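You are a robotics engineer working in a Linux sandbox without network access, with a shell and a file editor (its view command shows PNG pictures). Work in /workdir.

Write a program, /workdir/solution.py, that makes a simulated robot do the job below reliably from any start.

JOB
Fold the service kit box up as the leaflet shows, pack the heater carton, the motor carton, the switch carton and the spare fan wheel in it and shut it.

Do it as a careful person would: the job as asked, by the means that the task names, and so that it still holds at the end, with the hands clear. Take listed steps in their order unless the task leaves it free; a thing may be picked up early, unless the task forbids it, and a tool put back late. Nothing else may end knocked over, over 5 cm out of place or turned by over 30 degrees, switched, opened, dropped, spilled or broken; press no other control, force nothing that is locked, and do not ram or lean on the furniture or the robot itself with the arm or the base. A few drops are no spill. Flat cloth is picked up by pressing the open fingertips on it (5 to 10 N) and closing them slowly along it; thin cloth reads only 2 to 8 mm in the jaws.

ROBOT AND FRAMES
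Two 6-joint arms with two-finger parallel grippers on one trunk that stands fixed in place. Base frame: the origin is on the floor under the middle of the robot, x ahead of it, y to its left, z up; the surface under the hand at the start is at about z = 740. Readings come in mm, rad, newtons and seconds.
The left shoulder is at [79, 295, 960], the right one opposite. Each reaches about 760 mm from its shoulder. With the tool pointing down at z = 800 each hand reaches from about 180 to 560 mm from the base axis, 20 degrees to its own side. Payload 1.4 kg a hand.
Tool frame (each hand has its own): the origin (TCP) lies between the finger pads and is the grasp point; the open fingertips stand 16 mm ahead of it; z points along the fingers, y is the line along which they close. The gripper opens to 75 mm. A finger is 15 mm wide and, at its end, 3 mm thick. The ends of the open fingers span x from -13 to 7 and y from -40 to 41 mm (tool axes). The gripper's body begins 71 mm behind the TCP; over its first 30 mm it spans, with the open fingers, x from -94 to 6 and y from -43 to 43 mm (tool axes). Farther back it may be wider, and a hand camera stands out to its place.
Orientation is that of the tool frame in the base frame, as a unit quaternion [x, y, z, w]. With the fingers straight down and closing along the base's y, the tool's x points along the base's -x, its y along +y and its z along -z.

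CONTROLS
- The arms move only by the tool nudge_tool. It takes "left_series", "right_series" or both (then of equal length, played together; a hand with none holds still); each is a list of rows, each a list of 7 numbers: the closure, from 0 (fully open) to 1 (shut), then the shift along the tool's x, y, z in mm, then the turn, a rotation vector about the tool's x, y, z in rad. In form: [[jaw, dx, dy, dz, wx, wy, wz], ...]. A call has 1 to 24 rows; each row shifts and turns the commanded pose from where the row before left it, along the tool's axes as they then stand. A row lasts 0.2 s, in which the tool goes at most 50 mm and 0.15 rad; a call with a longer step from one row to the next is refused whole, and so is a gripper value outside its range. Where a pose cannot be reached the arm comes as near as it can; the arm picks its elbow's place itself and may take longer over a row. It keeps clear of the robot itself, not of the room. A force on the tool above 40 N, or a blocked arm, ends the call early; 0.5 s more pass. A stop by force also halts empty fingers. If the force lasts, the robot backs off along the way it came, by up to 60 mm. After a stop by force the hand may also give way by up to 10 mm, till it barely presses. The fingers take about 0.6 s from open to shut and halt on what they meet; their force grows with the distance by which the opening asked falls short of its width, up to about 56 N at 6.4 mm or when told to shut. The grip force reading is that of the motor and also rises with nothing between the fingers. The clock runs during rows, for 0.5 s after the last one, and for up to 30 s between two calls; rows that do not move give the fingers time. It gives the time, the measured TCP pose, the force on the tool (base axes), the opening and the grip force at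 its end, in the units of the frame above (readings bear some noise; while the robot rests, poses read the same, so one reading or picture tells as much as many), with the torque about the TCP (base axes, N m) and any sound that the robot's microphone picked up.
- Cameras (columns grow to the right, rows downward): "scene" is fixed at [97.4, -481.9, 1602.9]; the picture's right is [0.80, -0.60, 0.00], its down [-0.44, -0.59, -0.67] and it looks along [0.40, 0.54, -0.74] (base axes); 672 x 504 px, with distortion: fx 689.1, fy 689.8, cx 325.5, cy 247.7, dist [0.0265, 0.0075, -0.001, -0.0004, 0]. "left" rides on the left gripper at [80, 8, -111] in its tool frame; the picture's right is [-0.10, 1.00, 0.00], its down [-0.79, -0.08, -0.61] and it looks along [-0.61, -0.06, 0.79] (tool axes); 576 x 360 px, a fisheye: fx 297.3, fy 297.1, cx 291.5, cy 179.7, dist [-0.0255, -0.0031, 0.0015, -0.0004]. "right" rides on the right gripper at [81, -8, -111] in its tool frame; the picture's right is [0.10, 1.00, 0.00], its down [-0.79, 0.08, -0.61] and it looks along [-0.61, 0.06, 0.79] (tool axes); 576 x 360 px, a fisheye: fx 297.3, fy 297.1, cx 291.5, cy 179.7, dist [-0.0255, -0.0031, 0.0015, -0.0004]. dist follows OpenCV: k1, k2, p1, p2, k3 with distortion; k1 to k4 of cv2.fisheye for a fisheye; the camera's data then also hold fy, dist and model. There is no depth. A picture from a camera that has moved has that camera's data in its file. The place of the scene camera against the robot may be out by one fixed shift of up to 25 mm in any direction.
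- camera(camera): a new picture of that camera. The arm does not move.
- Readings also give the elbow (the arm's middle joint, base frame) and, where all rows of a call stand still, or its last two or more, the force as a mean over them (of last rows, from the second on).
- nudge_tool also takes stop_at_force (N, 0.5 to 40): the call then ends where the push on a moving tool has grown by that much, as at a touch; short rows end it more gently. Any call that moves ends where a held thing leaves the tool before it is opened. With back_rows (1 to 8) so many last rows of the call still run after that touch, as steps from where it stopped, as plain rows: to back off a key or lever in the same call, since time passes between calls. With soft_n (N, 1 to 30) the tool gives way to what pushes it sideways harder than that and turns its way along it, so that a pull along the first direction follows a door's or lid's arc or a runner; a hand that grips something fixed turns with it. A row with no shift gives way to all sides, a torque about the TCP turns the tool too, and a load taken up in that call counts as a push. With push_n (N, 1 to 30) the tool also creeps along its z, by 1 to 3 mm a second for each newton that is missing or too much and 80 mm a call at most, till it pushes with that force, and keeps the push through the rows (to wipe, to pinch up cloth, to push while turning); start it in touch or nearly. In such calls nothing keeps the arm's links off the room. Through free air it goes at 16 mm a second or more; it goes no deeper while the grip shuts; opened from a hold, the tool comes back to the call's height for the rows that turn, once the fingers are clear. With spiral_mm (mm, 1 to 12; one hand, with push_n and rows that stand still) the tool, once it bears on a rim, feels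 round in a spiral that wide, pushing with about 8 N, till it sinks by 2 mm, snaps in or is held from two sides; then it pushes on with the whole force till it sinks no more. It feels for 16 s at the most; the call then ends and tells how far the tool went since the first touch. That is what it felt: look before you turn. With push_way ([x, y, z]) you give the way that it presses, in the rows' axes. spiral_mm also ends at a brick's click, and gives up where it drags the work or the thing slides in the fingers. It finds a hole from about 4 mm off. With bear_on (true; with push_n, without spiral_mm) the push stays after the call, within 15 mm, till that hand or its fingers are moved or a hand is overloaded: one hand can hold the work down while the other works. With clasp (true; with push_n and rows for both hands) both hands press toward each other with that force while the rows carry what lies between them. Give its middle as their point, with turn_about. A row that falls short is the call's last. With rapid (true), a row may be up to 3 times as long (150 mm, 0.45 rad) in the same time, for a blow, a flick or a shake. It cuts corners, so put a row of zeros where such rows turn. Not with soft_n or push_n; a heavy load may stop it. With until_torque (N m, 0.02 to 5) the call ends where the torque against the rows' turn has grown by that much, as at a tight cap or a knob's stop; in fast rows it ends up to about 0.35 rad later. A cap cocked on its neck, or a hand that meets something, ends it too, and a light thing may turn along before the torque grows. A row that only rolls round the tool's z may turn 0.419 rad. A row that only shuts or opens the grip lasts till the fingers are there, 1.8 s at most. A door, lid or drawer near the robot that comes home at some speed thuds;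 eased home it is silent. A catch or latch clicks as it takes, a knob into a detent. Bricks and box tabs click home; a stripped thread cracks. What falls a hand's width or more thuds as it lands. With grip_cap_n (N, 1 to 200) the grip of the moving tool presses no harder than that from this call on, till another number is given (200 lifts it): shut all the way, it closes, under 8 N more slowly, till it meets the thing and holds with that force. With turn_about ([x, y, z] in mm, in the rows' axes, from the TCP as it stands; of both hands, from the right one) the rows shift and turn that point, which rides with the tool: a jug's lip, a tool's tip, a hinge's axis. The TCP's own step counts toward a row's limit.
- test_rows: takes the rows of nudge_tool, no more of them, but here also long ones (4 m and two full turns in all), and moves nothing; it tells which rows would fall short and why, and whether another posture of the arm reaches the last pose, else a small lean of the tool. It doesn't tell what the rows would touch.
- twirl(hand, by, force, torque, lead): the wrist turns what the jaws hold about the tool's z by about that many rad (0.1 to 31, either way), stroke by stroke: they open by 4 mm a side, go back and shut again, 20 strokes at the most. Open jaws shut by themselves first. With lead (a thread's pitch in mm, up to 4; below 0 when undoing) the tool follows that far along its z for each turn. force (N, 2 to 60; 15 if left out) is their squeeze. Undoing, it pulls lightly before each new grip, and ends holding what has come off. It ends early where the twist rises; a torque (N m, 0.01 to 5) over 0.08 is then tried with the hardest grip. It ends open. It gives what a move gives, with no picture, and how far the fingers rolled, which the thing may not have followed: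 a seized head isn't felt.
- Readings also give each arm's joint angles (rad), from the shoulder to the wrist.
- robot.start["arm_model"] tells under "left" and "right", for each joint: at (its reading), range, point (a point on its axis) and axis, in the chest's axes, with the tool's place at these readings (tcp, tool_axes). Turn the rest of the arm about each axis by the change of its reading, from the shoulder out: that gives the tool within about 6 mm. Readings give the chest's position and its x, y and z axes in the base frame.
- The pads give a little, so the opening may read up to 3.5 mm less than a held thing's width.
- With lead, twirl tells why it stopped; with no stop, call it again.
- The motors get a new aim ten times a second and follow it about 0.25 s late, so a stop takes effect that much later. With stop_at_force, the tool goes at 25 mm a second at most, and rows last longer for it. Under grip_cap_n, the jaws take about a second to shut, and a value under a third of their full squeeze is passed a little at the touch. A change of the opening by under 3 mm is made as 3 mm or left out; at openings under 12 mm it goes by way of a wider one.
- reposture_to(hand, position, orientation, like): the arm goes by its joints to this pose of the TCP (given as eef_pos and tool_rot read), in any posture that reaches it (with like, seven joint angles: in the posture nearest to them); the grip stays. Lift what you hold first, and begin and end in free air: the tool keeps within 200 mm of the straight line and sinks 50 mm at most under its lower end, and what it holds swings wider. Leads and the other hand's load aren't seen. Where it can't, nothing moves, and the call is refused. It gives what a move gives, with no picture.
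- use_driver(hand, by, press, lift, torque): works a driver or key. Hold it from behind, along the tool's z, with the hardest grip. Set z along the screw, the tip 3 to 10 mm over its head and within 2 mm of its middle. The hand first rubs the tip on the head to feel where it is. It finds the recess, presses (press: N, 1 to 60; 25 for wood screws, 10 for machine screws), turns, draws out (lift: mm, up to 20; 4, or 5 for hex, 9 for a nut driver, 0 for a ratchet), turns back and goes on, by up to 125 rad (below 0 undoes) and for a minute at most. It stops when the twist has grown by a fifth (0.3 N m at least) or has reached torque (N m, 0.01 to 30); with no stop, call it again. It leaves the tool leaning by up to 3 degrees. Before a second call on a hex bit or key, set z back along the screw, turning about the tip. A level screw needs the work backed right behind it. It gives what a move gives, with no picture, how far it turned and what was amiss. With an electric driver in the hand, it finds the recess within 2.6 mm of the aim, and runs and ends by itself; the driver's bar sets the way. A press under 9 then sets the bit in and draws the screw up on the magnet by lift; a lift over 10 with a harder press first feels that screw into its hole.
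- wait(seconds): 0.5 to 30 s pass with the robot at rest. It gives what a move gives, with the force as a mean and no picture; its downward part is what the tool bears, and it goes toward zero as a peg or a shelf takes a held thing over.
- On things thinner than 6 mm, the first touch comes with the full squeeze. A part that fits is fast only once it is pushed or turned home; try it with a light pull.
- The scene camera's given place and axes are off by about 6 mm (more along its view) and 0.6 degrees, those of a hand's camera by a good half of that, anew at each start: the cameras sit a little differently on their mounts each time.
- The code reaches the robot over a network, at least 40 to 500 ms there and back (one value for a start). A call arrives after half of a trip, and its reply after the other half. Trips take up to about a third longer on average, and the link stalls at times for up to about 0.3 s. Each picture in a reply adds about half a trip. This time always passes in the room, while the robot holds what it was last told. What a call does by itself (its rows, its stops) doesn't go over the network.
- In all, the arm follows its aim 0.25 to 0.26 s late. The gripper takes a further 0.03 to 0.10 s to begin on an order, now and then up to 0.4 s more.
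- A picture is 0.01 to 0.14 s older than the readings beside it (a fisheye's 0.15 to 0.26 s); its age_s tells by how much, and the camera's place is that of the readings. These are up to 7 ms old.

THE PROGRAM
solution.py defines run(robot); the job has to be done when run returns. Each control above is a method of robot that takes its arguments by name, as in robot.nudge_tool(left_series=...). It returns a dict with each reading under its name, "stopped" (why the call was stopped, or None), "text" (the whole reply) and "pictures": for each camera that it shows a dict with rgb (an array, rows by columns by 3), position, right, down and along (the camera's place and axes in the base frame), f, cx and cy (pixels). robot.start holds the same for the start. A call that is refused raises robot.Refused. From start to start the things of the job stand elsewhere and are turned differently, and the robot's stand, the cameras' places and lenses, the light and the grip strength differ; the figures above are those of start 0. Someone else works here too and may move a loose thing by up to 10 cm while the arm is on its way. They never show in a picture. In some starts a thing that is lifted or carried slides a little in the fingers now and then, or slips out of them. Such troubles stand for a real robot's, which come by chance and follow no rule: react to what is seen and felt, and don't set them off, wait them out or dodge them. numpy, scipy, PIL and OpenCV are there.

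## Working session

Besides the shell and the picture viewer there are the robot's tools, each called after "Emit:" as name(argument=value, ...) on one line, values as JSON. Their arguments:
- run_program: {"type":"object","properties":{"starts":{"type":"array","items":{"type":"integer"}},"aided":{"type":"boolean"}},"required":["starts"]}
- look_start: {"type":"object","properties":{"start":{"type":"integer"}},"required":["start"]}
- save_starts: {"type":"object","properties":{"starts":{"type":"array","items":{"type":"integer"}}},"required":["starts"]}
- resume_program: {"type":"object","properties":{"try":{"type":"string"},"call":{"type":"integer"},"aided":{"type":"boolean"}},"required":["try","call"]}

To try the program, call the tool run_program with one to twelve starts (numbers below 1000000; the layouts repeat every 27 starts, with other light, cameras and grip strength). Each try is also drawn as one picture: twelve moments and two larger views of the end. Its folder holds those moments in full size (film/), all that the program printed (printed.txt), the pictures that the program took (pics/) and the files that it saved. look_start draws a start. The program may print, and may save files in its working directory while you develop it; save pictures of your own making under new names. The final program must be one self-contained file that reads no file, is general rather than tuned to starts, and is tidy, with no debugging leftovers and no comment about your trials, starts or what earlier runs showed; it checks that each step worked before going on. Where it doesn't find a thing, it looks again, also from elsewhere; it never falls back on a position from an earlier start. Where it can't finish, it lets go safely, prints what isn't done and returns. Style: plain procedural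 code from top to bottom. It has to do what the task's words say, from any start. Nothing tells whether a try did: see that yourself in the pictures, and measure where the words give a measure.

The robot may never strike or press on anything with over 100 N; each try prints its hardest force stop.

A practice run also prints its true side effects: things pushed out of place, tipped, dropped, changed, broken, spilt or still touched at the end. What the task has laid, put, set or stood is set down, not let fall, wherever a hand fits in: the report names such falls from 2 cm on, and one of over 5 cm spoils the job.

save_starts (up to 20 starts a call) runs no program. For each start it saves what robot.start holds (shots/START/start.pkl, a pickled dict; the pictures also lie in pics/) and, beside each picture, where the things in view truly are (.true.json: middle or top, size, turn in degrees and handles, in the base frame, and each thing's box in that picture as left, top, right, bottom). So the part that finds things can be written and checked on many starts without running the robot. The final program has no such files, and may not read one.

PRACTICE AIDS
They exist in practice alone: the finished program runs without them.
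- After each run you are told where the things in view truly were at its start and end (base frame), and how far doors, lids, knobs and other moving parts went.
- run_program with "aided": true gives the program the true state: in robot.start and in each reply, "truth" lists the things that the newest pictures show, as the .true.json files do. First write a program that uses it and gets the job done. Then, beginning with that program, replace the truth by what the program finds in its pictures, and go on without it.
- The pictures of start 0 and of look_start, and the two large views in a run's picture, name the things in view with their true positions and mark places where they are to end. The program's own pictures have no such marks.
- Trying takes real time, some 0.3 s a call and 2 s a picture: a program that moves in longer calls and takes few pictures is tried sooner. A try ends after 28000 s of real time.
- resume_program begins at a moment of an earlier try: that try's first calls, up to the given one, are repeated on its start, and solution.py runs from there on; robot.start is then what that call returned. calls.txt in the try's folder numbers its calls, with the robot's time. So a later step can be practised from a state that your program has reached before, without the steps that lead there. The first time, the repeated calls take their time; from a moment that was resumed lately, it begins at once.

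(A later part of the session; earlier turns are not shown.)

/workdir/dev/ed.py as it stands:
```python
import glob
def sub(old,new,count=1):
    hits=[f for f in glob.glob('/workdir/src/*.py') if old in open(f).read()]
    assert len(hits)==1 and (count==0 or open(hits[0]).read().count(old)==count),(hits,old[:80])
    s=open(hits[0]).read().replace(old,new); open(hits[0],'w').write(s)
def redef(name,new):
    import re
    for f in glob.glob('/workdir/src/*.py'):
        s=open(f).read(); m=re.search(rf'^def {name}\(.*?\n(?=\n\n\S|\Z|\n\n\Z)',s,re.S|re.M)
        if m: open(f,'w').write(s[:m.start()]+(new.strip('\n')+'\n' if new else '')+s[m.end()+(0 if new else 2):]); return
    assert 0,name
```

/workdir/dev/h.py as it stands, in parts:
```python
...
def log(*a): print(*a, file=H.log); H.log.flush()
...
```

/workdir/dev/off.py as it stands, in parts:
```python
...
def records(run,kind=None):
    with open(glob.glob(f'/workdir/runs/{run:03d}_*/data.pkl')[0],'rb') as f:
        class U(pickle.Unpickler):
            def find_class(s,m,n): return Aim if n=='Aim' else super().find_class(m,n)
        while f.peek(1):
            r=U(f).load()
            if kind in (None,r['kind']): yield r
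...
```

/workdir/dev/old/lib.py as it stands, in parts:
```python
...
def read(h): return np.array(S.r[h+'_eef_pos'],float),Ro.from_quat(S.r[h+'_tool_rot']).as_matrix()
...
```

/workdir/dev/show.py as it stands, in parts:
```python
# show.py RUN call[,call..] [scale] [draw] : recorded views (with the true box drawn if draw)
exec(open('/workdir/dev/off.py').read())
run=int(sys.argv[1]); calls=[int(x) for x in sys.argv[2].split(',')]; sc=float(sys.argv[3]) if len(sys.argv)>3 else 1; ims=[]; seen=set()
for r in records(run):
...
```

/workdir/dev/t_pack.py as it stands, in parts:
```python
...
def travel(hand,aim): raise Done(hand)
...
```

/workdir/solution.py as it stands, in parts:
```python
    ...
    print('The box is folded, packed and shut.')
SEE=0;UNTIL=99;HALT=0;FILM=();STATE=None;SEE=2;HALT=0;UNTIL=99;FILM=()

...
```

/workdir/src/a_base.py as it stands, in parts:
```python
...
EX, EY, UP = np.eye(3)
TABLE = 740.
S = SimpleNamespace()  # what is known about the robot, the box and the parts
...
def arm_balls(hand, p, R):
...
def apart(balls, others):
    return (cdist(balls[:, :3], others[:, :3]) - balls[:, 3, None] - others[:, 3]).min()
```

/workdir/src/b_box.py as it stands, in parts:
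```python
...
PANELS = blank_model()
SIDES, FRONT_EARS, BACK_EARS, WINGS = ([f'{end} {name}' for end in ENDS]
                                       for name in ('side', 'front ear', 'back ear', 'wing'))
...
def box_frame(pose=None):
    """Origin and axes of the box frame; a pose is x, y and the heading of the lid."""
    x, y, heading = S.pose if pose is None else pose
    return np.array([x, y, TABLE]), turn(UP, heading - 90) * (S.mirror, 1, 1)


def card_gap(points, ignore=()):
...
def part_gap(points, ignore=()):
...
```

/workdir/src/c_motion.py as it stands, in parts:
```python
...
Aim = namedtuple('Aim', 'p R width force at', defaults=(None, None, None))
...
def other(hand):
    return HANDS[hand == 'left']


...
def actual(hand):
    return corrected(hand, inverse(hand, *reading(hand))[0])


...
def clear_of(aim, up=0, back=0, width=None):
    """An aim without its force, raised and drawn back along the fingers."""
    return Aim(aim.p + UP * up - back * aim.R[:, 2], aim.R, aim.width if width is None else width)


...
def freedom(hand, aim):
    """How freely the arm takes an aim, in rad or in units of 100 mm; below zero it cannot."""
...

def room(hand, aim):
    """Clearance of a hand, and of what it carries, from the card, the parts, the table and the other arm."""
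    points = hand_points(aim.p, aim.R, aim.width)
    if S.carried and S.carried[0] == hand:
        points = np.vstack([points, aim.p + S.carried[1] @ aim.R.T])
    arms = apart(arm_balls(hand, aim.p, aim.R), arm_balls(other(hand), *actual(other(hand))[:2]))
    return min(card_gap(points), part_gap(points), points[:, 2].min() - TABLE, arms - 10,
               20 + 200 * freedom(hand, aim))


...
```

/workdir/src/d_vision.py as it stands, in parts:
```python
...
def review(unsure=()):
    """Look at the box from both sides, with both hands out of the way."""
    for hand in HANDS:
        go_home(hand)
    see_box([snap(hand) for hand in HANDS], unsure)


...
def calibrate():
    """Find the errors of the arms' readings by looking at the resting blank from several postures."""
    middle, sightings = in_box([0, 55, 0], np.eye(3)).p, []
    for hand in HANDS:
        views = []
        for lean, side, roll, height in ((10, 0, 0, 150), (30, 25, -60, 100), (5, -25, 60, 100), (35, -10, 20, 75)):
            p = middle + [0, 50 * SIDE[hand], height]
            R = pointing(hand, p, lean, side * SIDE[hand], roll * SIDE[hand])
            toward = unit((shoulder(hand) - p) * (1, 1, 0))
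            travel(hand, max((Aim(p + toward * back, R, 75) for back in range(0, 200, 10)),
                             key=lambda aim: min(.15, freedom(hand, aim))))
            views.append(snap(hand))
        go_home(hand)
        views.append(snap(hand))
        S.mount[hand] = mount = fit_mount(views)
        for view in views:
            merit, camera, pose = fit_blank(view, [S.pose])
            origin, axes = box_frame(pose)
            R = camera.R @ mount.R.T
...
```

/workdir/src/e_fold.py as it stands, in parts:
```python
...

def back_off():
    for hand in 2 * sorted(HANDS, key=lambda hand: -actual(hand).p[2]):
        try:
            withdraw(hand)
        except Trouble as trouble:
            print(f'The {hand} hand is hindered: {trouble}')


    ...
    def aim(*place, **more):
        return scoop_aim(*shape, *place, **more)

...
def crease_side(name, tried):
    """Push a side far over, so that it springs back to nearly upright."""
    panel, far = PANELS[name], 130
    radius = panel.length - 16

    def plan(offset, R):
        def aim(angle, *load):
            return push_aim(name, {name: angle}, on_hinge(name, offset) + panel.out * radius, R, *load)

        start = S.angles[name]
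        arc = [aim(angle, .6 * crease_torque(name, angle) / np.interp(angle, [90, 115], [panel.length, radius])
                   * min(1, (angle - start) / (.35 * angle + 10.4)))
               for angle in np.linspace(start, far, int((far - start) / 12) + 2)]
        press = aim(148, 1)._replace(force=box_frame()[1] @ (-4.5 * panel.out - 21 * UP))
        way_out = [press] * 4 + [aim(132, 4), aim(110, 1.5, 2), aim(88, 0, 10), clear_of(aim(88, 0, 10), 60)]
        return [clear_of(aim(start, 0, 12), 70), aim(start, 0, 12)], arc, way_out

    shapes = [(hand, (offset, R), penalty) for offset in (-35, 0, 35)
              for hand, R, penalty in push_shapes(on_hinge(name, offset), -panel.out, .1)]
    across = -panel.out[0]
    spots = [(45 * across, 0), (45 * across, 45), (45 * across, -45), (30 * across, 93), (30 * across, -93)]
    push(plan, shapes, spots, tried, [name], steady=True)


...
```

Emit:
run_program(starts=[0,8,7,25], aided=true)

```text
start 0: the program ran to its end; ended at 734 s after 376 calls; force stops 0; side effects: none; picture: runs/097_start0/film.png
truly, at the start (base frame, mm): service kit box middle [467.0, 147.0, 741.0], turned 162.0 degrees; heater carton middle [605.0, 404.0, 753.0], turned 41.0 degrees; service kit box inside top [466.0, 146.0, 743.0], turned 162.0 degrees; motor carton middle [699.0, 87.0, 753.0], turned 119.0 degrees; switch carton middle [654.0, -62.0, 751.0], turned -114.0 degrees; spare fan wheel middle [519.0, -305.0, 748.0], turned -149.0 degrees; yellow banded nozzle middle [370.0, -550.0, 763.0], turned -90.0 degrees; blue banded nozzle middle [445.0, -590.0, 767.0], turned -90.0 degrees; red banded nozzle middle [370.0, -630.0, 767.0], turned -90.0 degrees; service kit box right side middle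 [361.0, 182.0, 741.0], turned to 0.0 degrees (shut 90.0, open 0.0); service kit box right front ear middle [391.0, 272.0, 741.0], turned to -0.0 degrees (shut 90.0, open 0.0); service kit box right back ear middle [332.0, 94.0, 741.0], turned to 0.0 degrees (shut 90.0, open 0.0); green banded nozzle middle [445.0, -680.0, 770.0], turned -90.0 degrees; service kit box front wall middle [496.0, 237.0, 741.0], turned to -0.0 degrees (shut 90.0, open 0.0); white banded nozzle middle [370.0, -710.0, 770.0], turned -90.0 degrees; service kit box wall top middle [505.0, 263.0, 741.0], turned to -0.0 degrees (shut 90.0, open 0.0)
truly, at the end (base frame, mm): service kit box middle [417.0, 60.0, 742.0], turned -176.0 degrees; heater carton middle [605.0, 404.0, 753.0], turned 41.0 degrees; service kit box inside top [418.0, 59.0, 743.0], turned -176.0 degrees; motor carton middle [699.0, 87.0, 753.0], turned 119.0 degrees; switch carton middle [654.0, -62.0, 751.0], turned -114.0 degrees; spare fan wheel middle [519.0, -305.0, 748.0], turned -149.0 degrees; service kit box inner wall middle [407.0, 207.0, 752.0], turned to 25.8 degrees (shut 90.0, open 0.0); service kit box right front ear middle [347.0, 126.0, 773.0], turned to 81.5 degrees (shut 90.0, open 0.0); service kit box wall top middle [409.0, 182.0, 742.0], turned to 0.3 degrees (shut 90.0, open 0.0); service kit box lid flap middle [436.0, -205.0, 742.0], turned to -0.0 degrees (shut 90.0, open 0.0); service kit box front wall middle [411.0, 154.0, 742.0], turned to 0.0 degrees (shut 90.0, open 0.0); service kit box right lid wing middle [330.0, -132.0, 742.0], turned to 0.1 degrees (shut 90.0, open 0.0); service kit box left front ear middle [484.0, 135.0, 776.0], turned to 82.4 degrees (shut 90.0, open 0.0);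 service kit box lid middle [430.0, -122.0, 742.0], turned to 0.0 degrees (shut 90.0, open 0.0); service kit box right side middle [325.0, 54.0, 765.0], turned to 74.5 degrees (shut 90.0, open 0.0); yellow banded nozzle middle [370.0, -550.0, 763.0], turned -90.0 degrees
truly, parts that move: service kit box right side turns from 90 (shut) to 0 (open) degrees: 0 at the start, 0 to 122.4 on the way, 74.5 at the end; service kit box right front ear turns from 90 (shut) to 0 (open) degrees: -0 at the start, -0.8 to 154.2 on the way, 81.5 at the end; service kit box right back ear turns from 90 (shut) to 0 (open) degrees: 0 at the start, -0.7 to 154.6 on the way, 82 at the end; service kit box front wall turns from 90 (shut) to 0 (open) degrees: -0 at the start, -0.2 to 2.1 on the way, 0 at the end; service kit box wall top turns from 90 (shut) to 0 (open) degrees: -0 at the start, -0.3 to 5 on the way, 0.3 at the end; service kit box lid flap turns from 90 (shut) to 0 (open) degrees: 0 at the start, 0 to 0 on the way, -0 at the end; service kit box back wall turns from 90 (shut) to 0 (open) degrees: -0 at the start, -1 to 4.6 on the way, -0 at the end; service kit box inner wall turns from 90 (shut) to 0 (open) degrees: -0 at the start, -0 to 55.8 on the way, 25.8 at the end

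start 8: the program ran to its end; ended at 187 s after 118 calls; force stops 0; side effects: none; picture: runs/097_start8/film.png
truly, at the start (base frame, mm): service kit box middle [424.0, 187.0, 741.0], turned 26.0 degrees; heater carton middle [595.0, 535.0, 753.0], turned -94.0 degrees; service kit box inside top [423.0, 188.0, 743.0], turned 26.0 degrees; motor carton middle [645.0, 148.0, 753.0], turned -15.0 degrees; switch carton middle [486.0, -315.0, 751.0], turned 115.0 degrees; spare fan wheel middle [346.0, -251.0, 748.0], turned 64.0 degrees; service kit box back wall middle [382.0, 271.0, 741.0], turned to -0.0 degrees (shut 90.0, open 0.0); service kit box lid middle [343.0, 350.0, 741.0], turned to -0.0 degrees (shut 90.0, open 0.0); service kit box left back ear middle [283.0, 221.0, 741.0], turned to 0.0 degrees (shut 90.0, open 0.0); service kit box left lid wing middle [252.0, 309.0, 741.0], turned to 0.0 degrees (shut 90.0, open 0.0); service kit box right back ear middle [482.0, 319.0, 741.0], turned to 0.0 degrees (shut 90.0, open 0.0); service kit box left side middle [324.0, 138.0, 741.0], turned to 0.0 degrees (shut 90.0, open 0.0); service kit box right lid wing middle [432.0, 397.0, 741.0], turned to 0.0 degrees (shut 90.0, open 0.0); service kit box lid flap middle [306.0, 426.0, 741.0], turned to 0.0 degrees (shut 90.0, open 0.0); service kit box right side middle [523.0, 236.0, 741.0], turned to -0.0 degrees (shut 90.0, open 0.0); service kit box front wall middle [465.0, 102.0, 741.0], turned to -0.0 degrees (shut 90.0, open 0.0)
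truly, at the end (base frame, mm): service kit box middle [424.0, 187.0, 741.0], turned 26.0 degrees; heater carton middle [595.0, 535.0, 753.0], turned -94.0 degrees; service kit box inside top [423.0, 188.0, 743.0], turned 26.0 degrees; motor carton middle [645.0, 148.0, 753.0], turned -15.0 degrees; switch carton middle [486.0, -315.0, 751.0], turned 115.0 degrees; spare fan wheel middle [346.0, -251.0, 748.0], turned 64.0 degrees; service kit box back wall middle [382.0, 271.0, 741.0], turned to -0.0 degrees (shut 90.0, open 0.0); service kit box lid middle [343.0, 350.0, 741.0], turned to -0.0 degrees (shut 90.0, open 0.0); service kit box left lid wing middle [252.0, 309.0, 741.0], turned to 0.0 degrees (shut 90.0, open 0.0); service kit box left back ear middle [283.0, 221.0, 741.0], turned to 0.0 degrees (shut 90.0, open 0.0); service kit box lid flap middle [306.0, 426.0, 741.0], turned to 0.0 degrees (shut 90.0, open 0.0); service kit box right lid wing middle [432.0, 397.0, 741.0], turned to 0.0 degrees (shut 90.0, open 0.0); service kit box left side middle [324.0, 138.0, 741.0], turned to 0.0 degrees (shut 90.0, open 0.0); service kit box right back ear middle [482.0, 319.0, 741.0], turned to 0.0 degrees (shut 90.0, open 0.0); yellow banded nozzle middle [320.0, -500.0, 763.0], turned -90.0 degrees; service kit box right side middle [523.0, 236.0, 741.0], turned to -0.0 degrees (shut 90.0, open 0.0)
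truly, parts that move: service kit box back wall turns from 90 (shut) to 0 (open) degrees: -0 at the start, -0 to -0 on the way, -0 at the end; service kit box lid turns from 90 (shut) to 0 (open) degrees: -0 at the start, -0 to -0 on the way, -0 at the end; service kit box left back ear turns from 90 (shut) to 0 (open) degrees: 0 at the start, 0 to 0 on the way, 0 at the end; service kit box left lid wing turns from 90 (shut) to 0 (open) degrees: 0 at the start, 0 to 0 on the way, 0 at the end; service kit box right back ear turns from 90 (shut) to 0 (open) degrees: 0 at the start, 0 to 0 on the way, 0 at the end; service kit box left side turns from 90 (shut) to 0 (open) degrees: 0 at the start, 0 to 0 on the way, 0 at the end; service kit box right lid wing turns from 90 (shut) to 0 (open) degrees: 0 at the start, 0 to 0 on the way, 0 at the end; service kit box lid flap turns from 90 (shut) to 0 (open) degrees: 0 at the start, 0 to 0 on the way, 0 at the end
Could not measure the blank this time: a pose was out of reach
Could not measure the blank this time: a pose was out of reach

start 7: the program ran to its end; ended at 1987 s after 815 calls; force stops 0; side effects: none; picture: runs/097_start7/film.png
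truly, at the start (base frame, mm): service kit box middle [468.0, 103.0, 741.0], turned -165.0 degrees; heater carton middle [442.0, 449.0, 753.0], turned -112.0 degrees; service kit box inside top [468.0, 102.0, 743.0], turned -165.0 degrees; motor carton middle [761.0, 452.0, 753.0], turned -88.0 degrees; switch carton middle [412.0, -212.0, 751.0], turned -134.0 degrees; spare fan wheel middle [377.0, -316.0, 748.0], turned 142.0 degrees; service kit box right back ear middle [386.0, -16.0, 741.0], turned to 0.0 degrees (shut 90.0, open 0.0); service kit box right lid wing middle [420.0, -102.0, 741.0], turned to 0.0 degrees (shut 90.0, open 0.0); service kit box right side middle [361.0, 74.0, 741.0], turned to -0.0 degrees (shut 90.0, open 0.0); service kit box back wall middle [493.0, 13.0, 741.0], turned to -0.0 degrees (shut 90.0, open 0.0); service kit box lid middle [516.0, -73.0, 741.0], turned to -0.0 degrees (shut 90.0, open 0.0); service kit box lid flap middle [538.0, -154.0, 741.0], turned to 0.0 degrees (shut 90.0, open 0.0); service kit box right front ear middle [336.0, 165.0, 741.0], turned to -0.0 degrees (shut 90.0, open 0.0); service kit box left lid wing middle [614.0, -49.0, 741.0], turned to 0.0 degrees (shut 90.0, open 0.0); service kit box front wall middle [443.0, 194.0, 741.0], turned to -0.0 degrees (shut 90.0, open 0.0); service kit box left back ear middle [600.0, 43.0, 741.0], turned to 0.0 degrees (shut 90.0, open 0.0)
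truly, at the end (base frame, mm): service kit box wall top middle [399.0, 123.0, 791.0], turned to 84.6 degrees (shut 90.0, open 0.0); service kit box front wall middle [399.0, 127.0, 766.0], turned to 89.4 degrees (shut 90.0, open 0.0); service kit box inner wall middle [399.0, 119.0, 767.0], turned to 94.5 degrees (shut 90.0, open 0.0); yellow banded nozzle middle [370.0, -500.0, 763.0], turned -90.0 degrees; service kit box lid middle [402.0, 50.0, 787.0], turned to 95.3 degrees (shut 90.0, open 0.0); service kit box right side middle [315.0, 54.0, 766.0], turned to 89.8 degrees (shut 90.0, open 0.0); service kit box right lid wing middle [323.0, 49.0, 769.0], turned to 100.2 degrees (shut 90.0, open 0.0); blue banded nozzle middle [445.0, -540.0, 767.0], turned -90.0 degrees; service kit box left side middle [488.0, 61.0, 766.0], turned to 89.8 degrees (shut 90.0, open 0.0); service kit box back wall middle [404.0, -13.0, 766.0], turned to 87.7 degrees (shut 90.0, open 0.0); red banded nozzle middle [370.0, -580.0, 767.0], turned -90.0 degrees; green banded nozzle middle [445.0, -630.0, 770.0], turned -90.0 degrees; white banded nozzle middle [370.0, -660.0, 770.0], turned -90.0 degrees; nozzle holder middle [580.0, -590.0, 754.0], turned -90.0 degrees
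truly, parts that move: service kit box right back ear turns from 90 (shut) to 0 (open) degrees: 0 at the start, -0.9 to 172 on the way, 89.6 at the end; service kit box right lid wing turns from 90 (shut) to 0 (open) degrees: 0 at the start, 0 to 172 on the way, 100.2 at the end; service kit box right side turns from 90 (shut) to 0 (open) degrees: -0 at the start, -0 to 126.6 on the way, 89.8 at the end; service kit box back wall turns from 90 (shut) to 0 (open) degrees: -0 at the start, -3.5 to 90.8 on the way, 87.7 at the end; service kit box lid turns from 90 (shut) to 0 (open) degrees: -0 at the start, -1.8 to 95.3 on the way, 95.3 at the end; service kit box lid flap turns from 90 (shut) to 0 (open) degrees: 0 at the start, -0.1 to 126.4 on the way, 84.4 at the end; service kit box right front ear turns from 90 (shut) to 0 (open) degrees: -0 at the start, -0.8 to 152.9 on the way, 89.6 at the end; service kit box left lid wing turns from 90 (shut) to 0 (open) degrees: 0 at the start, 0 to 172 on the way, 100.1 at the end

start 25: the program ran to its end; ended at 799 s after 443 calls; force stops 0; side effects: none; picture: runs/097_start25/film.png
truly, at the start (base frame, mm): service kit box middle [519.0, 36.0, 741.0], turned 114.0 degrees; heater carton middle [375.0, 425.0, 753.0], turned 74.0 degrees; service kit box inside top [517.0, 35.0, 743.0], turned 114.0 degrees; motor carton middle [588.0, 378.0, 753.0], turned 171.0 degrees; switch carton middle [598.0, -238.0, 751.0], turned 86.0 degrees; spare fan wheel middle [324.0, -224.0, 748.0], turned -99.0 degrees; service kit box lid middle [352.0, -39.0, 741.0], turned to -0.0 degrees (shut 90.0, open 0.0); service kit box lid flap middle [276.0, -73.0, 741.0], turned to 0.0 degrees (shut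 90.0, open 0.0); service kit box left lid wing middle [391.0, -131.0, 741.0], turned to 0.0 degrees (shut 90.0, open 0.0); service kit box right lid wing middle [309.0, 52.0, 741.0], turned to 0.0 degrees (shut 90.0, open 0.0); service kit box back wall middle [433.0, -2.0, 741.0], turned to -0.0 degrees (shut 90.0, open 0.0); service kit box right back ear middle [388.0, 99.0, 741.0], turned to 0.0 degrees (shut 90.0, open 0.0); service kit box left back ear middle [479.0, -103.0, 741.0], turned to 0.0 degrees (shut 90.0, open 0.0); service kit box right side middle [473.0, 137.0, 741.0], turned to 0.0 degrees (shut 90.0, open 0.0); service kit box right front ear middle [560.0, 176.0, 741.0], turned to -0.0 degrees (shut 90.0, open 0.0); service kit box left side middle [564.0, -66.0, 741.0], turned to -0.0 degrees (shut 90.0, open 0.0)
truly, at the end (base frame, mm): service kit box middle [392.0, 41.0, 742.0], turned -178.0 degrees; heater carton middle [375.0, 425.0, 753.0], turned 74.0 degrees; service kit box inside top [392.0, 39.0, 743.0], turned -178.0 degrees; motor carton middle [588.0, 378.0, 753.0], turned 171.0 degrees; switch carton middle [598.0, -238.0, 751.0], turned 86.0 degrees; spare fan wheel middle [438.0, -352.0, 748.0], turned -105.0 degrees; service kit box inner wall middle [386.0, 188.0, 752.0], turned to 26.0 degrees (shut 90.0, open 0.0); service kit box lid flap middle [403.0, -225.0, 742.0], turned to 0.0 degrees (shut 90.0, open 0.0); service kit box right front ear middle [318.0, 108.0, 776.0], turned to 81.3 degrees (shut 90.0, open 0.0); service kit box wall top middle [387.0, 163.0, 742.0], turned to 0.2 degrees (shut 90.0, open 0.0); service kit box right lid wing middle [299.0, -148.0, 742.0], turned to 0.3 degrees (shut 90.0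, open 0.0); service kit box lid middle [400.0, -141.0, 742.0], turned to 0.0 degrees (shut 90.0, open 0.0); service kit box front wall middle [388.0, 135.0, 742.0], turned to -0.0 degrees (shut 90.0, open 0.0); service kit box left front ear middle [459.0, 113.0, 776.0], turned to 83.5 degrees (shut 90.0, open 0.0); service kit box left lid wing middle [500.0, -140.0, 742.0], turned to 0.1 degrees (shut 90.0, open 0.0); service kit box right back ear middle [322.0, -32.0, 776.0], turned to 80.2 degrees (shut 90.0, open 0.0)
truly, parts that move: service kit box lid turns from 90 (shut) to 0 (open) degrees: -0 at the start, -0.1 to 0.1 on the way, 0 at the end; service kit box lid flap turns from 90 (shut) to 0 (open) degrees: 0 at the start, 0 to 0 on the way, 0 at the end; service kit box left lid wing turns from 90 (shut) to 0 (open) degrees: 0 at the start, 0 to 0.1 on the way, 0.1 at the end; service kit box right lid wing turns from 90 (shut) to 0 (open) degrees: 0 at the start, 0 to 0.3 on the way, 0.3 at the end; service kit box back wall turns from 90 (shut) to 0 (open) degrees: -0 at the start, -1 to 4.2 on the way, -0 at the end; service kit box right back ear turns from 90 (shut) to 0 (open) degrees: 0 at the start, -0.8 to 151.6 on the way, 80.2 at the end; service kit box left back ear turns from 90 (shut) to 0 (open) degrees: 0 at the start, -1.2 to 156.7 on the way, 83.4 at the end; service kit box right side turns from 90 (shut) to 0 (open) degrees: 0 at the start, 0 to 120.5 on the way, 63.5 at the end
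Could not bring the box in front of the robot this time: the side is not between the fingers
```

```bash
cd /workdir; for r in $(ls runs | tail -4); do echo $r; grep -E '^(#####|===|   TROUBLE)|STOP' runs/$r/log.txt | grep -vE 'try 0|##### step' | cut -c1-150; done
```

```text
097_start0
=== fold the near side try 1 (call 318, step 4)
=== fold the near side try 2 (call 337, step 4)
=== fold the near side try 3 (call 356, step 4)
##### FAILED GiveUp('fold the near side')
097_start25
=== bring the box in front of the robot try 1 (call 111, step 2)
=== bring the box in front of the robot try 2 (call 126, step 2)
   TROUBLE the side is not between the fingers
=== bring the box in front of the robot try 3 (call 138, step 2)
=== fold the inner try 1 (call 169, step 3)
=== fold the near side try 1 (call 385, step 4)
=== fold the near side try 2 (call 404, step 4)
=== fold the near side try 3 (call 423, step 4)
##### FAILED GiveUp('fold the near side')
097_start7
#81 ratchet:1243<raise_side l:-109,-34,28 e2,1,9 F0,1,1 o41 g0 | FS=24 STOP stopped in row 2 (left hand): the held thing left the tool; the commanded 
#542 ratchet:1239<raise_lid_panel r:-97,209,16 e-1,-1,-2 F-1,0,0 o34 g2 | FW=61 STOP stopped in row 14 (right hand): the held thing left the tool; the
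=== pack the motor carton try 1 (call 681, step 8)
=== pack the motor carton try 2 (call 700, step 8)
##### END 812 t=1962
097_start8
   TROUBLE a pose was out of reach
=== measure the blank try 1 (call 39, step 0)
   TROUBLE a pose was out of reach
=== measure the blank try 2 (call 75, step 0)
##### FAILED GiveUp('the blank is nowhere to be seen')
```

```bash
cd /workdir; cat > dev/lg.sh <<'E'
#!/bin/bash
# lg.sh [RUN [START]] ; V=1 shows moves; A=from call, N=lines
d=$(ls -d /workdir/runs/${1:+$(printf %03d $1)}*${2:+start$2} | tail -1)
awk -v a=${A:-0} -v v=${V:-0} '{ if (match($0,/^#[0-9]+/)) n=substr($0,2,RLENGTH-1)+0; if (n<a) next; if ($0 ~ /^#[0-9]/ && $0 !~ /STOP|>>/ && (v==0 || $2 ~ /^(travel|go_home|settle)/)) next; if (v==0 && $0 ~ /SEE#/ && $0 !~ /BAD|review/) next; print }' $d/log.txt | grep -v -E "${X:-^zzz}" | sed -E 's/ o0 g4.//g; s/ \| *$//; s/np.float64//g; s/:[0-9]+</</; s/<logged//; s/<finish//; s/\.0,/,/g' | cut -c1-${W:-150} | if [ -n "$A" ]; then head -${N:-60}; else tail -${N:-60}; fi
E
A=140 N=150 V=1 X='ratchet|shift_box|with_hold|finish' dev/lg.sh 97 0 | head -120
```

```text
=== fold the near side try 0 (call 158, step 3)
   OPT push<crease_side left 0.22 -35 z0,0,-100 x-19,-98,0 131 hold -30,93
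   SEE#164 look<push 406,50,-81  err [-0.7, -5.4, -0.4]  BAD
#165 push<crease_side l:133,-34,13 e1,1,2 F0,0,1 o0 g39
#166 push<crease_side l:116,-35,23 e2,0,-3 F1,0,0 o0 g39 | NS=62
#167 push<crease_side l:93,-33,35 e-1,2,-1 F4,-2,-1 o0 g39 | back=2 NS=88
#168 push<crease_side l:79,-35,33 e-2,2,-2 F4,-3,0 o0 g38 | NS=105
#169 push<crease_side l:72,-36,28 e1,1,-2 F7,-3,2 o0 g39 | back=-0 NS=117
#170 push<crease_side l:70,-36,28 e1,0,-4 F6,-1,1 o0 g39 | NS=122
#171 push<crease_side l:107,-37,91 e1,-2,-2 F0,-1,-1 o0 g39 | NS=74
=== fold the far side try 0 (call 180, step 3)
   OPT push<crease_side left 0.11 -35 z-17,11,-98 x82,-54,-21 31 hold 30,93
   SEE#186 look<push 409,58,-82  err [1.9, 1.7, 0.2] 
#187 push<crease_side l:-132,-32,20 e-1,3,4 F0,0,0 o0 g39
#188 push<crease_side l:-111,-35,24 e0,0,-4 F1,-1,-1 o0 g39 | FS=74
#189 push<crease_side l:-85,-35,32 e7,-1,-6 F-3,1,-1 o0 g39 | FS=102
#190 push<crease_side l:-71,-39,29 e11,-4,-10 F3,-4,1 | FS=115
#191 push<crease_side l:-71,-39,29 e9,-7,-10 F-4,0,1 o0 g39
#192 push<crease_side l:-69,-38,30 e11,-9,-10 F2,-4,1 o0 g39 | FS=119
#193 push<crease_side l:-101,-36,34 e9,-1,-59 F7,-4,0 o0 g39 | FS=79
#194 push<crease_side l:-109,-35,88 e1,0,-6 F6,-4,-2 o0 g39 | FS=76
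##### step 4 fold the ears (call 203) t=389
=== fold the near back ear try 0 (call 203, step 4)
   OPT push<fold_ear right 0.27  z0,0,-100 x45,-90,0 85 hold 0,-93
   SEE#209 look<push 400,55,-80 NW=-1 FS=81 err [-4.1, -2.5, 0.3] FS=81/76 BAD
#210 push<fold_ear r:120,106,13 e0,-2,2 F0,0,1
#211 push<fold_ear r:95,109,21 e0,-1,1 F-1,0,-1 | NBE=12
#212 push<fold_ear r:74,104,26 e2,-1,1 F2,1,0 | NS=88 NBE=27
#213 push<fold_ear r:59,88,31 e2,-1,0 F2,3,-1 | front=2 NBE=60
#214 push<fold_ear r:57,61,35 e4,-3,1 F1,2,0 | NS=77 NBE=106
#215 push<fold_ear r:67,39,35 e6,-5,1 F1,1,0 | front=0 NS=64 NBE=138
#216 push<fold_ear r:76,31,32 e9,-4,0 F-1,0,2 | NS=62 NBE=155
#217 push<fold_ear r:76,31,32 e9,-4,0 F-1,1,0
#218 push<fold_ear r:58,92,98 e2,1,-4 F-1,0,0 | NBE=82
=== fold the far back ear try 0 (call 227, step 4)
   OPT push<fold_ear right 0.23  z-19,-9,-98 x27,-96,4 40 hold 0,-93
   SEE#233 look<push 406,56,-80  err [1.3, -1.5, -0.3] 
#234 push<fold_ear r:-123,106,19 e-1,-1,5 F7,2,1
#235 push<fold_ear r:-97,110,18 e0,-1,-2 F-7,-1,-1 | FS=81 FBE=9
#236 push<fold_ear r:-70,102,21 e-1,-3,-2 F-4,-1,-1 | FS=91 FBE=35
#237 push<fold_ear r:-53,82,26 e0,-3,-2 F7,2,0 | FS=85 FBE=72
#238 push<fold_ear r:-53,58,34 e-4,-7,4 F2,2,0 | FS=75 FBE=109
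#239 push<fold_ear r:-67,37,38 e-10,-6,7 F2,2,0 | FS=66 FBE=138
#240 push<fold_ear r:-78,28,37 e-12,-6,8 F4,2,0 | FS=63 FBE=153
#241 push<fold_ear r:-78,28,38 e-12,-6,8 F2,1,1
#242 push<fold_ear r:-50,87,93 e2,0,-5 F0,0,-2 | FBE=81
=== fold the near front ear try 0 (call 251, step 4)
   OPT push<fold_ear left 0.15  z0,0,-100 x62,78,0 24 hold 0,93
   SEE#257 look<push 400,56,-81 FBE=82 err [-4.4, -1.1, -1.0]  BAD
#258 push<fold_ear l:135,-105,0 e-1,1,3 F-1,1,3
#259 push<fold_ear l:109,-111,13 e1,1,-1 F3,0,0 | NS=70 NFE=9
#260 push<fold_ear l:79,-104,28 e-1,3,2 F3,-1,0 | back=2 NS=78 NFE=31
#261 push<fold_ear l:63,-89,38 e-1,2,2 F-2,1,-1 | back=5 NS=84 NFE=55
#262 push<fold_ear l:61,-61,41 e2,3,1 F4,-6,0 | NS=74 NFE=103
#263 push<fold_ear l:70,-39,40 e4,4,2 F1,-1,0 | back=-0 NS=62 NFE=138
#264 push<fold_ear l:79,-33,35 e6,2,1 F0,-1,1 | NS=60 NFE=154
#265 push<fold_ear l:79,-33,35 e6,2,1 F0,-1,1
#266 push<fold_ear l:64,-92,105 e2,0,-2 F-1,0,-3 | NFE=82
=== fold the far front ear try 0 (call 275, step 4)
   OPT push<fold_ear left 0.30  z0,0,-100 x37,93,0 45 hold 0,93
   SEE#281 look<push 402,58,-81 top=2 err [-2.2, 1.4, -0.6] 
#282 push<fold_ear l:-130,-105,8 e-1,2,4 F0,1,1
#283 push<fold_ear l:-103,-111,14 e1,0,-2 F-6,2,-1 | FS=74 FFE=6
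#284 push<fold_ear l:-76,-106,25 e1,1,-2 F-8,2,-2 | back=2 FS=86 FFE=27
#285 push<fold_ear l:-59,-85,32 e1,3,-2 F-4,1,-1 | back=3 FS=83 FFE=62
#286 push<fold_ear l:-60,-61,40 e-3,4,2 F4,-3,0 | FS=70 FFE=101
#287 push<fold_ear l:-73,-37,39 e-9,6,3 F4,-3,1 | back=1 FS=65 FFE=140
#288 push<fold_ear l:-83,-29,36 e-11,5,3 F5,-3,0 | FS=63 FFE=156
#289 push<fold_ear l:-83,-29,37 e-11,5,3 F3,-2,1
#290 push<fold_ear l:-57,-90,101 e2,0,-4 F2,0,-1 | FFE=82
=== fold the near side try 0 (call 299, step 4)
   OPT push<nudge_side left 0.22  z0,0,-100 x73,69,0 49 hold 0,93
   SEE#305 look<push 402,55,-81  err [-1.9, -1.9, -0.9] 
#306 push<nudge_side l:149,-32,5 e0,3,2 F1,0,1
#307 push<nudge_side l:100,-33,33 e-3,2,-1 F3,-1,0 | NS=92
#308 push<nudge_side l:100,-33,33 e-3,2,-1 F3,-1,-1
#309 push<nudge_side l:129,-37,93 e1,-2,-2 F0,-1,0 | NS=73
=== fold the near side try 1 (call 318, step 4)
   OPT push<nudge_side left 0.26  z0,0,-100 x71,70,0 57 hold 0,93
   SEE#324 look<push 404,56,-81  err [-1.8, -1.7, -0.4] 
#325 push<nudge_side l:133,-33,23 e0,2,2 F1,-2,2
#326 push<nudge_side l:97,-36,33 e1,-1,-2 F7,-3,0 | NS=92
#327 push<nudge_side l:97,-36,33 e1,-1,-2 F3,1,0
#328 push<nudge_side l:128,-36,93 e0,-1,-2 F0,0,0 | NS=71
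=== fold the near side try 2 (call 337, step 4)
   OPT push<nudge_side left 0.29  z0,0,-100 x69,72,0 61 hold 0,93
   SEE#343 look<push 406,57,-82  err [-1.6, -2, -1.3] 
#344 push<nudge_side l:133,-33,22 e-1,2,2 F0,0,1 o0 g37
#345 push<nudge_side l:95,-37,34 e5,-2,-2 F6,-2,0 o0 g37 | NS=92
#346 push<nudge_side l:95,-37,34 e5,-2,-2 F5,-1,1 o0 g37
#347 push<nudge_side l:129,-37,94 e1,-2,-2 F0,0,-2 o0 g37 | NS=74
=== fold the near side try 3 (call 356, step 4)
   OPT push<nudge_side left 0.30  z0,0,-100 x65,76,0 65 hold 0,93
   SEE#362 look<push 410,59,-84  err [-2.3, -0.9, -1.0] 
#363 push<nudge_side l:131,-34,25 e0,1,2 F0,1,0 o0 g37
#364 push<nudge_side l:92,-40,32 e7,-5,-3 F6,-2,0 o0 g37 | NS=92
#365 push<nudge_side l:92,-40,32 e7,-5,-3 F6,-2,1 o0 g37
#366 push<nudge_side l:128,-37,93 e1,-2,-2 F0,0,-2 o0 g37 | NS=74
##### FAILED GiveUp('fold the near side')
```

```bash
cd /workdir; A=0 N=40 dev/lg.sh 97 8; grep -n 'out of reach' runs/097_start8/log.txt | cut -c1-400 | head -3
```

```text
##### step 0 find the blank and the parts (call 0) t=0
=== measure the blank try 0 (call 0, step 0)
   fit left 198 415,189,115
   fit left 105 409,200,114
   fit right 153 380,172,122
   fit right -87 366,125,164
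   blank 415,189,115
   fit left 160 416,188,114
   fit left 138 404,206,113
   fit left 140 421,184,115
   fit left 98 402,186,114
   fit left 192 420,178,115
#33 travel<calibrate r:-48,-18,109 e-27,-27,9 F-4,-4,0 o75 g0 |  >> right hand out of reach, approached as far as the arm can: row 7 (row 7: the arm w
   TROUBLE a pose was out of reach
   SEE#39 review<survey 397,149,146 top=-4 inner=121 flap=-5 NS=-6 NFE=-5 NW=-4 FS=-7 FFE=9 FBE=35 err [-27, -37.7, 30.4] inner=121/-0 flap=-5/0 NS=-6
=== measure the blank try 1 (call 39, step 0)
   fit left 79 411,187,114
   fit left -48 343,286,-61
   fit right -76 395,139,127
   fit right -28 381,130,-140
   blank 411,187,114
   fit left 27 424,186,114
   fit left -32 405,236,114
   fit left 45 427,187,115
   fit left -26 399,180,114
   fit left 74 425,171,114
#69 travel<calibrate r:-43,-16,112 e-23,-25,12 F-1,-1,0 o75 g0 |  >> right hand out of reach, approached as far as the arm can: row 8 (row 8: the arm 
   TROUBLE a pose was out of reach
   SEE#75 review<survey 418,140,144 front=90 top=5 inner=125 NS=-3 NFE=-1 NBE=-3 NW=-7 FS=83 FFE=92 FBE=29 err [-6.3, -46.8, 28.3] front=90/-0 inner=1
=== measure the blank try 2 (call 75, step 0)
   fit left -69 368,171,113
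   fit left -61 429,195,-154
   fit right -176 368,88,119
   fit right -76 398,68,-129
   fit left -78 352,295,-64
   fit left 43 438,189,-155
   fit right -180 393,103,118
   fit right -32 424,108,-148
   fit left -144 361,285,-67
   fit left -29 423,142,107
35:#33 travel:497<calibrate r:-48,-18,109 e-27,-27,9 F-4,-4,0 o75 g0 |  >> right hand out of reach, approached as far as the arm can: row 7 (row 7: the arm would meet the other arm; short by 5.0 mm and 0.052 rad)
36:   TROUBLE a pose was out of reach
72:#69 travel:497<calibrate r:-43,-16,112 e-23,-25,12 F-1,-1,0 o75 g0 |  >> right hand out of reach, approached as far as the arm can: row 8 (row 8: the arm would meet the other arm; short by 11.0 mm and 0.105 rad)
```

```bash
cd /workdir; cat > dev/mk.sh <<'E'
#!/bin/bash
# mk.sh "SEE=0;UNTIL=99;HALT=0;FILM=()" [RUN[_start] call] [exp.py]
cd /workdir; cat src/[a-g]_*.py > solution.py; [ "$1" = final ] && exit
echo "SEE=0;UNTIL=99;HALT=0;FILM=();STATE=None;$1" >> solution.py
if [ -n "$2" ]; then python3 - $2 $3 >> solution.py <<'P'
import sys,glob,base64
r=sys.argv[1].split('_'); d=glob.glob(f'runs/{int(r[0]):03d}_start'+(r[1] if r[1:] else '*'))[0]; print('STATE=',repr(base64.b64encode(open(f'{d}/state_c{sys.argv[2]}.pkl','rb').read()).decode()))
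P
fi
cat dev/h.py $4 >> solution.py; python3 -c "import solution"
E
python3 - <<'E'
s=open('/workdir/dev/off.py').read()
s=s.replace("""    with open(glob.glob(f'/workdir/runs/{run:03d}_*/data.pkl')[0],'rb') as f:""","""    r=str(run).split('_')
    with open(glob.glob(f'/workdir/runs/{int(r[0]):03d}_start'+(r[1] if r[1:] else '*')+'/data.pkl')[0],'rb') as f:""")
open('/workdir/dev/off.py','w').write(s)
s=open('/workdir/dev/show.py').read().replace("run=int(sys.argv[1])","run=sys.argv[1]"); open('/workdir/dev/show.py','w').write(s)
E
A=60 N=150 V=1 X='ratchet|with_hold|finish|fold_ear|review' dev/lg.sh 97 25 | head -75;  A=120 N=150 V=1 X='ratchet|with_hold|finish|fold_ear|review' dev/lg.sh 97 7 | grep -A9 'crease_side' | head -24
```

```text
#60 carry<park r:-320,230,4 e0,-2,2 F0,-1,2 o41 g12
#61 carry<park r:-320,231,3 e-1,0,2 F1,1,1 o62 g0
#62 carry<park r:-319,233,78 e1,2,-4 F0,-1,-1 o62 g0
   PART spare fan wheel 435,-353,740,0 -322,231,0 err [-3, -0.4, 0, -75.0]
##### step 2 raise the first side (call 68) t=98
=== fold the far side try 0 (call 68, step 2)
   OPT raise_side right 0.12 48 z5,-31,-95 x2,95,-31 4
=== bring the box in front of the robot try 0 (call 96, step 2)
   OPT shift_box right -0.10 0.6 far side 20 z0,-34,-94 x0,94,-34 2
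   SEE#99 look<shift_box 521,38,-154 FS=69 err [1.2, 0.2, 0.2] 
#100 shift_box r:-98,22,30 e-1,2,2 F0,0,0 o40 g0
#101 shift_box r:-94,17,35 e3,-3,6 F0,-3,1 o2 g53 | FS=89
#102 shift_box r:-43,16,36 e-1,-1,3 F0,4,0 o2 g53
#103 shift_box r:-42,15,35 e-1,-1,5 F0,-12,2 o2 g53
#104 shift_box r:-42,15,34 e-2,-3,8 F-1,-3,2 o2 g52
#105 shift_box r:-88,19,34 e-3,-1,8 F-2,-2,1 o30 g0 | FS=73
#106 shift_box r:-86,41,83 e1,1,-3 F-5,-6,0 o30 g0 | FS=68
=== bring the box in front of the robot try 1 (call 111, step 2)
   OPT shift_box right -0.17 0.6 far side 20 z0,-34,-94 x0,94,-34 2
   SEE#114 look<shift_box 445,42,-110  err [0.5, 1.8, 0.5] 
#115 shift_box r:-96,23,31 e1,3,3 F1,2,1 o40 g0
#116 shift_box r:-96,21,34 e0,1,6 F-7,-8,0 o2 g53 | FS=90
#117 shift_box r:-65,1,35 e-1,1,2 F-2,-1,0 o2 g53
#118 shift_box r:-65,1,34 e-1,1,4 F-1,-1,1 o2 g53
#119 shift_box r:-65,1,34 e-1,1,6 F1,2,2 o2 g53
#120 shift_box r:-87,21,32 e-1,2,5 F2,2,0 o30 g0 | FS=73
#121 shift_box r:-83,41,80 e3,0,-7 F5,3,-2 o30 g0 | FS=68
=== bring the box in front of the robot try 2 (call 126, step 2)
   OPT shift_box left -0.01 1 far side 20 z0,34,-94 x0,-94,-34 15
   SEE#130 look<shift_box 396,55,-94 back=-8 lid=7 flap=-10 NS=-4 FS=63 FW=-22 err [-18.2, 13.3, -0.0] back=-8/-0 lid=7/0 flap=-10/-0 FW=-22/0 BAD
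#131 shift_box l:-95,17,23 e4,-3,-4 F6,-3,1 o40 g0
#132 shift_box l:-100,19,27 e0,-1,0 F-1,1,0 | FS=66
   TROUBLE the side is not between the fingers
#133 withdraw<back_off l:-97,7,103 e3,-1,-12 F-2,1,-2
=== bring the box in front of the robot try 3 (call 138, step 2)
   OPT shift_box left -0.03 1 far side -20 z0,34,-94 x0,94,34 15
   SEE#142 look<shift_box 420,40,-95 front=4 top=-3 inner=-2 err [3.6, -0.5, -0.6] 
#143 shift_box l:-99,-21,32 e-1,-1,5 F-1,1,1 o40 g0
#144 shift_box l:-96,-19,35 e2,1,7 F1,-1,2 o2 g53 | FS=90
#145 shift_box l:-60,-39,34 e1,4,1 F-2,2,0 o2 g53
#146 shift_box l:-60,-39,34 e1,4,4 F-3,1,1 o2 g53
#147 shift_box l:-61,-42,33 e0,4,6 F4,0,2 o2 g53
#148 shift_box l:-87,-20,30 e1,2,3 F0,0,0 o30 g0 | FS=72
#149 shift_box l:-84,-40,81 e2,0,-5 F-1,1,-1 o30 g0 | FS=68
##### step 3 fold the sides (call 154) t=250
=== fold the inner try 0 (call 154, step 3)
   OPT raise_inner_wall left 0.23 42 z-10,5,-99 x99,1,-10 30
=== fold the inner try 1 (call 169, step 3)
   OPT raise_inner_wall left 0.22 42 z-10,5,-99 x99,1,-10 30
=== fold the near side try 0 (call 185, step 3)
   OPT raise_side left 0.16 36 z-5,0,-100 x0,-100,0 44
=== fold the near side try 0 (call 225, step 3)
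   OPT push<crease_side left 0.14 -35 z21,15,-97 x-19,-96,-20 121 hold -30,93
   SEE#231 look<push 380,37,-84  err [-2.9, -0, -1.1] front=5/0 top=-8/0
#232 push<crease_side l:135,-33,16 e0,2,2 F-1,0,2 o0 g37
#233 push<crease_side l:113,-35,27 e1,0,-1 F2,0,0 o0 g37 | NS=69
#234 push<crease_side l:87,-34,36 e-4,1,0 F0,2,-1 o0 g37 | NS=97
#235 push<crease_side l:71,-35,31 e-8,1,-2 F9,-4,2 o0 g37 | NS=115
#236 push<crease_side l:70,-36,30 e-7,0,-1 F4,-1,2 o0 g38 | NS=119
#237 push<crease_side l:70,-35,30 e-7,0,-1 F4,-1,2 o0 g37
#238 push<crease_side l:112,-36,90 e2,-1,-3 F1,-4,-2 o0 g37 | NS=74
=== fold the far side try 0 (call 247, step 3)
   OPT push<crease_side left -0.15 -35 z-31,-9,-95 x77,-60,-19 2 hold 30,93
   SEE#253 look<push 388,39,-84  err [4.3, 2.2, -0.4] front=5/-0 top=-8/0 BAD
#254 push<crease_side l:-134,-34,21 e0,1,3 F9,-6,2 o0 g34
#255 push<crease_side l:-114,-35,26 e-1,0,-3 F-4,3,0 o0 g34 | FS=75
#256 push<crease_side l:-87,-36,32 e5,-1,-6 F-9,6,-1 o0 g35 | FS=102
#257 push<crease_side l:-72,-37,29 e8,-3,-10 F-9,6,-1 o0 g34 | FS=120
#258 push<crease_side l:-70,-37,27 e9,-4,-12 F-5,0,2 o0 g34 | FS=125
#259 push<crease_side l:-67,-37,28 e12,-6,-14 F1,-5,0 o0 g34 | FS=128
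#260 push<crease_side l:-104,-34,35 e9,1,-58 F2,-1,0 o0 g34 | FS=83
#261 push<crease_side l:-111,-36,88 e3,-1,-5 F-2,3,-2 o0 g34 | FS=80
##### step 4 fold the ears (call 270) t=480
=== fold the near back ear try 0 (call 270, step 4)
   SEE#276 look<push 379,34,-83 NW=0 FS=84 err [-4.7, -2.4, 0.1] front=5/-0 top=-8/0 BAD
   OPT push<crease_side left 0.17 0 z-12,17,-98 x-26,-96,-13 208 hold -30,93
   SEE#185 look<push 408,50,-82  err [-0.4, -3, -0.8] 
#186 push<crease_side l:120,0,26 e0,0,3 F0,1,1 o0 g34
#187 push<crease_side l:101,0,33 e0,0,1 F2,-2,-1 o0 g34 | NS=76
#188 push<crease_side l:86,0,34 e-1,0,1 F3,-2,0 o0 g33 | NS=95
#189 push<crease_side l:73,-1,31 e-2,-1,0 F5,-2,0 o0 g33 | NS=118
#190 push<crease_side l:70,-1,28 e-2,-2,-1 F4,-3,3 o0 g34 | NS=126
#191 push<crease_side l:69,0,29 e-2,-2,-1 F4,-2,2 o0 g34
#192 push<crease_side l:106,-2,79 e2,-2,-15 F0,1,-2 o0 g34 | NS=79
#193 push<crease_side l:106,-2,89 e1,-2,-5 F-1,0,-2 o0 g34
=== fold the far side try 0 (call 202, step 3)
   OPT push<crease_side left 0.18 -35 z0,0,-100 x40,91,0 37 hold 30,93
   SEE#208 look<push 409,53,-82  err [0.9, 0.2, -0.7] 
#209 push<crease_side l:-123,-34,27 e0,1,4 F-1,1,1 o0 g34
#210 push<crease_side l:-101,-37,29 e1,-2,-3 F-10,5,-2 o0 g33 | FS=80
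#211 push<crease_side l:-77,-37,32 e7,-4,-5 F-5,0,-1 o0 g34 | FS=109
#212 push<crease_side l:-62,-37,25 e13,-6,-9 F-6,2,2 o0 g34 | FS=135
#213 push<crease_side l:-63,-37,27 e19,-8,-11 F4,-4,1 o0 g34 | FS=132
#214 push<crease_side l:-90,-34,34 e16,1,-59 F4,-2,0 o0 g33 | FS=92 FFE=-2 FBE=-2
#215 push<crease_side l:-105,-35,88 e1,0,-6 F-5,3,-1 o0 g34 | FS=81
##### step 4 fold the ears (call 224) t=540
=== fold the near back ear try 0 (call 224, step 4)
   SEE#230 look<push 405,54,-81 NW=-2 err [-2.7, 0.6, 0.3] top=-5/0
=== fold the far back ear try 0 (call 248, step 4)
```

```bash
cd /workdir; python3 - <<'E'
exec(open('/workdir/dev/ed.py').read())
sub("    panel, far = PANELS[name], 130\n","    panel, far = PANELS[name], 154\n")
sub("""        press = aim(148, 1)._replace(force=box_frame()[1] @ (-4.5 * panel.out - 21 * UP))
        way_out = [press] * 4 + [aim(132, 4), aim(110, 1.5, 2), aim(88, 0, 10), clear_of(aim(88, 0, 10), 60)]""",
"""        way_out = [aim(132, 3), aim(110, 1, 2), aim(88, 0, 12), clear_of(aim(88, 0, 12), 60)]""")
sub("""            travel(hand, max((Aim(p + toward * back, R, 75) for back in range(0, 200, 10)),
                             key=lambda aim: min(.15, freedom(hand, aim))))""",
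"""            travel(hand, max((Aim(p + toward * back, R, 75) for back in range(0, 240, 10)),
                             key=lambda aim: min(.15, freedom(hand, aim), (arm_gap(hand, aim) - 30) / 200)))""")
sub("""    arms = apart(arm_balls(hand, aim.p, aim.R), arm_balls(other(hand), *actual(other(hand))[:2]))
    return min(card_gap(points), part_gap(points), points[:, 2].min() - TABLE, arms - 10,
               20 + 200 * freedom(hand, aim))""","""    return min(card_gap(points), part_gap(points), points[:, 2].min() - TABLE, arm_gap(hand, aim) - 10,
               20 + 200 * freedom(hand, aim))""")
sub("""def room(hand, aim):""","""def arm_gap(hand, aim):
    return apart(arm_balls(hand, aim.p, aim.R), arm_balls(other(hand), *actual(other(hand))[:2]))


def room(hand, aim):""")
sub("""            back_off()
            review(PANELS)""","""            back_off()
            if S.calibrated:
                review(PANELS)""")
E
cat > /tmp/e1.py <<'E'
def experiment():
    for n in SIDES: crease_side(n,0)
E
dev/mk.sh "SEE=2" 97_0 158 /tmp/e1.py; python3 dev/show.py 97_25 130,142 1.3 t
```

```text
(no output)
```

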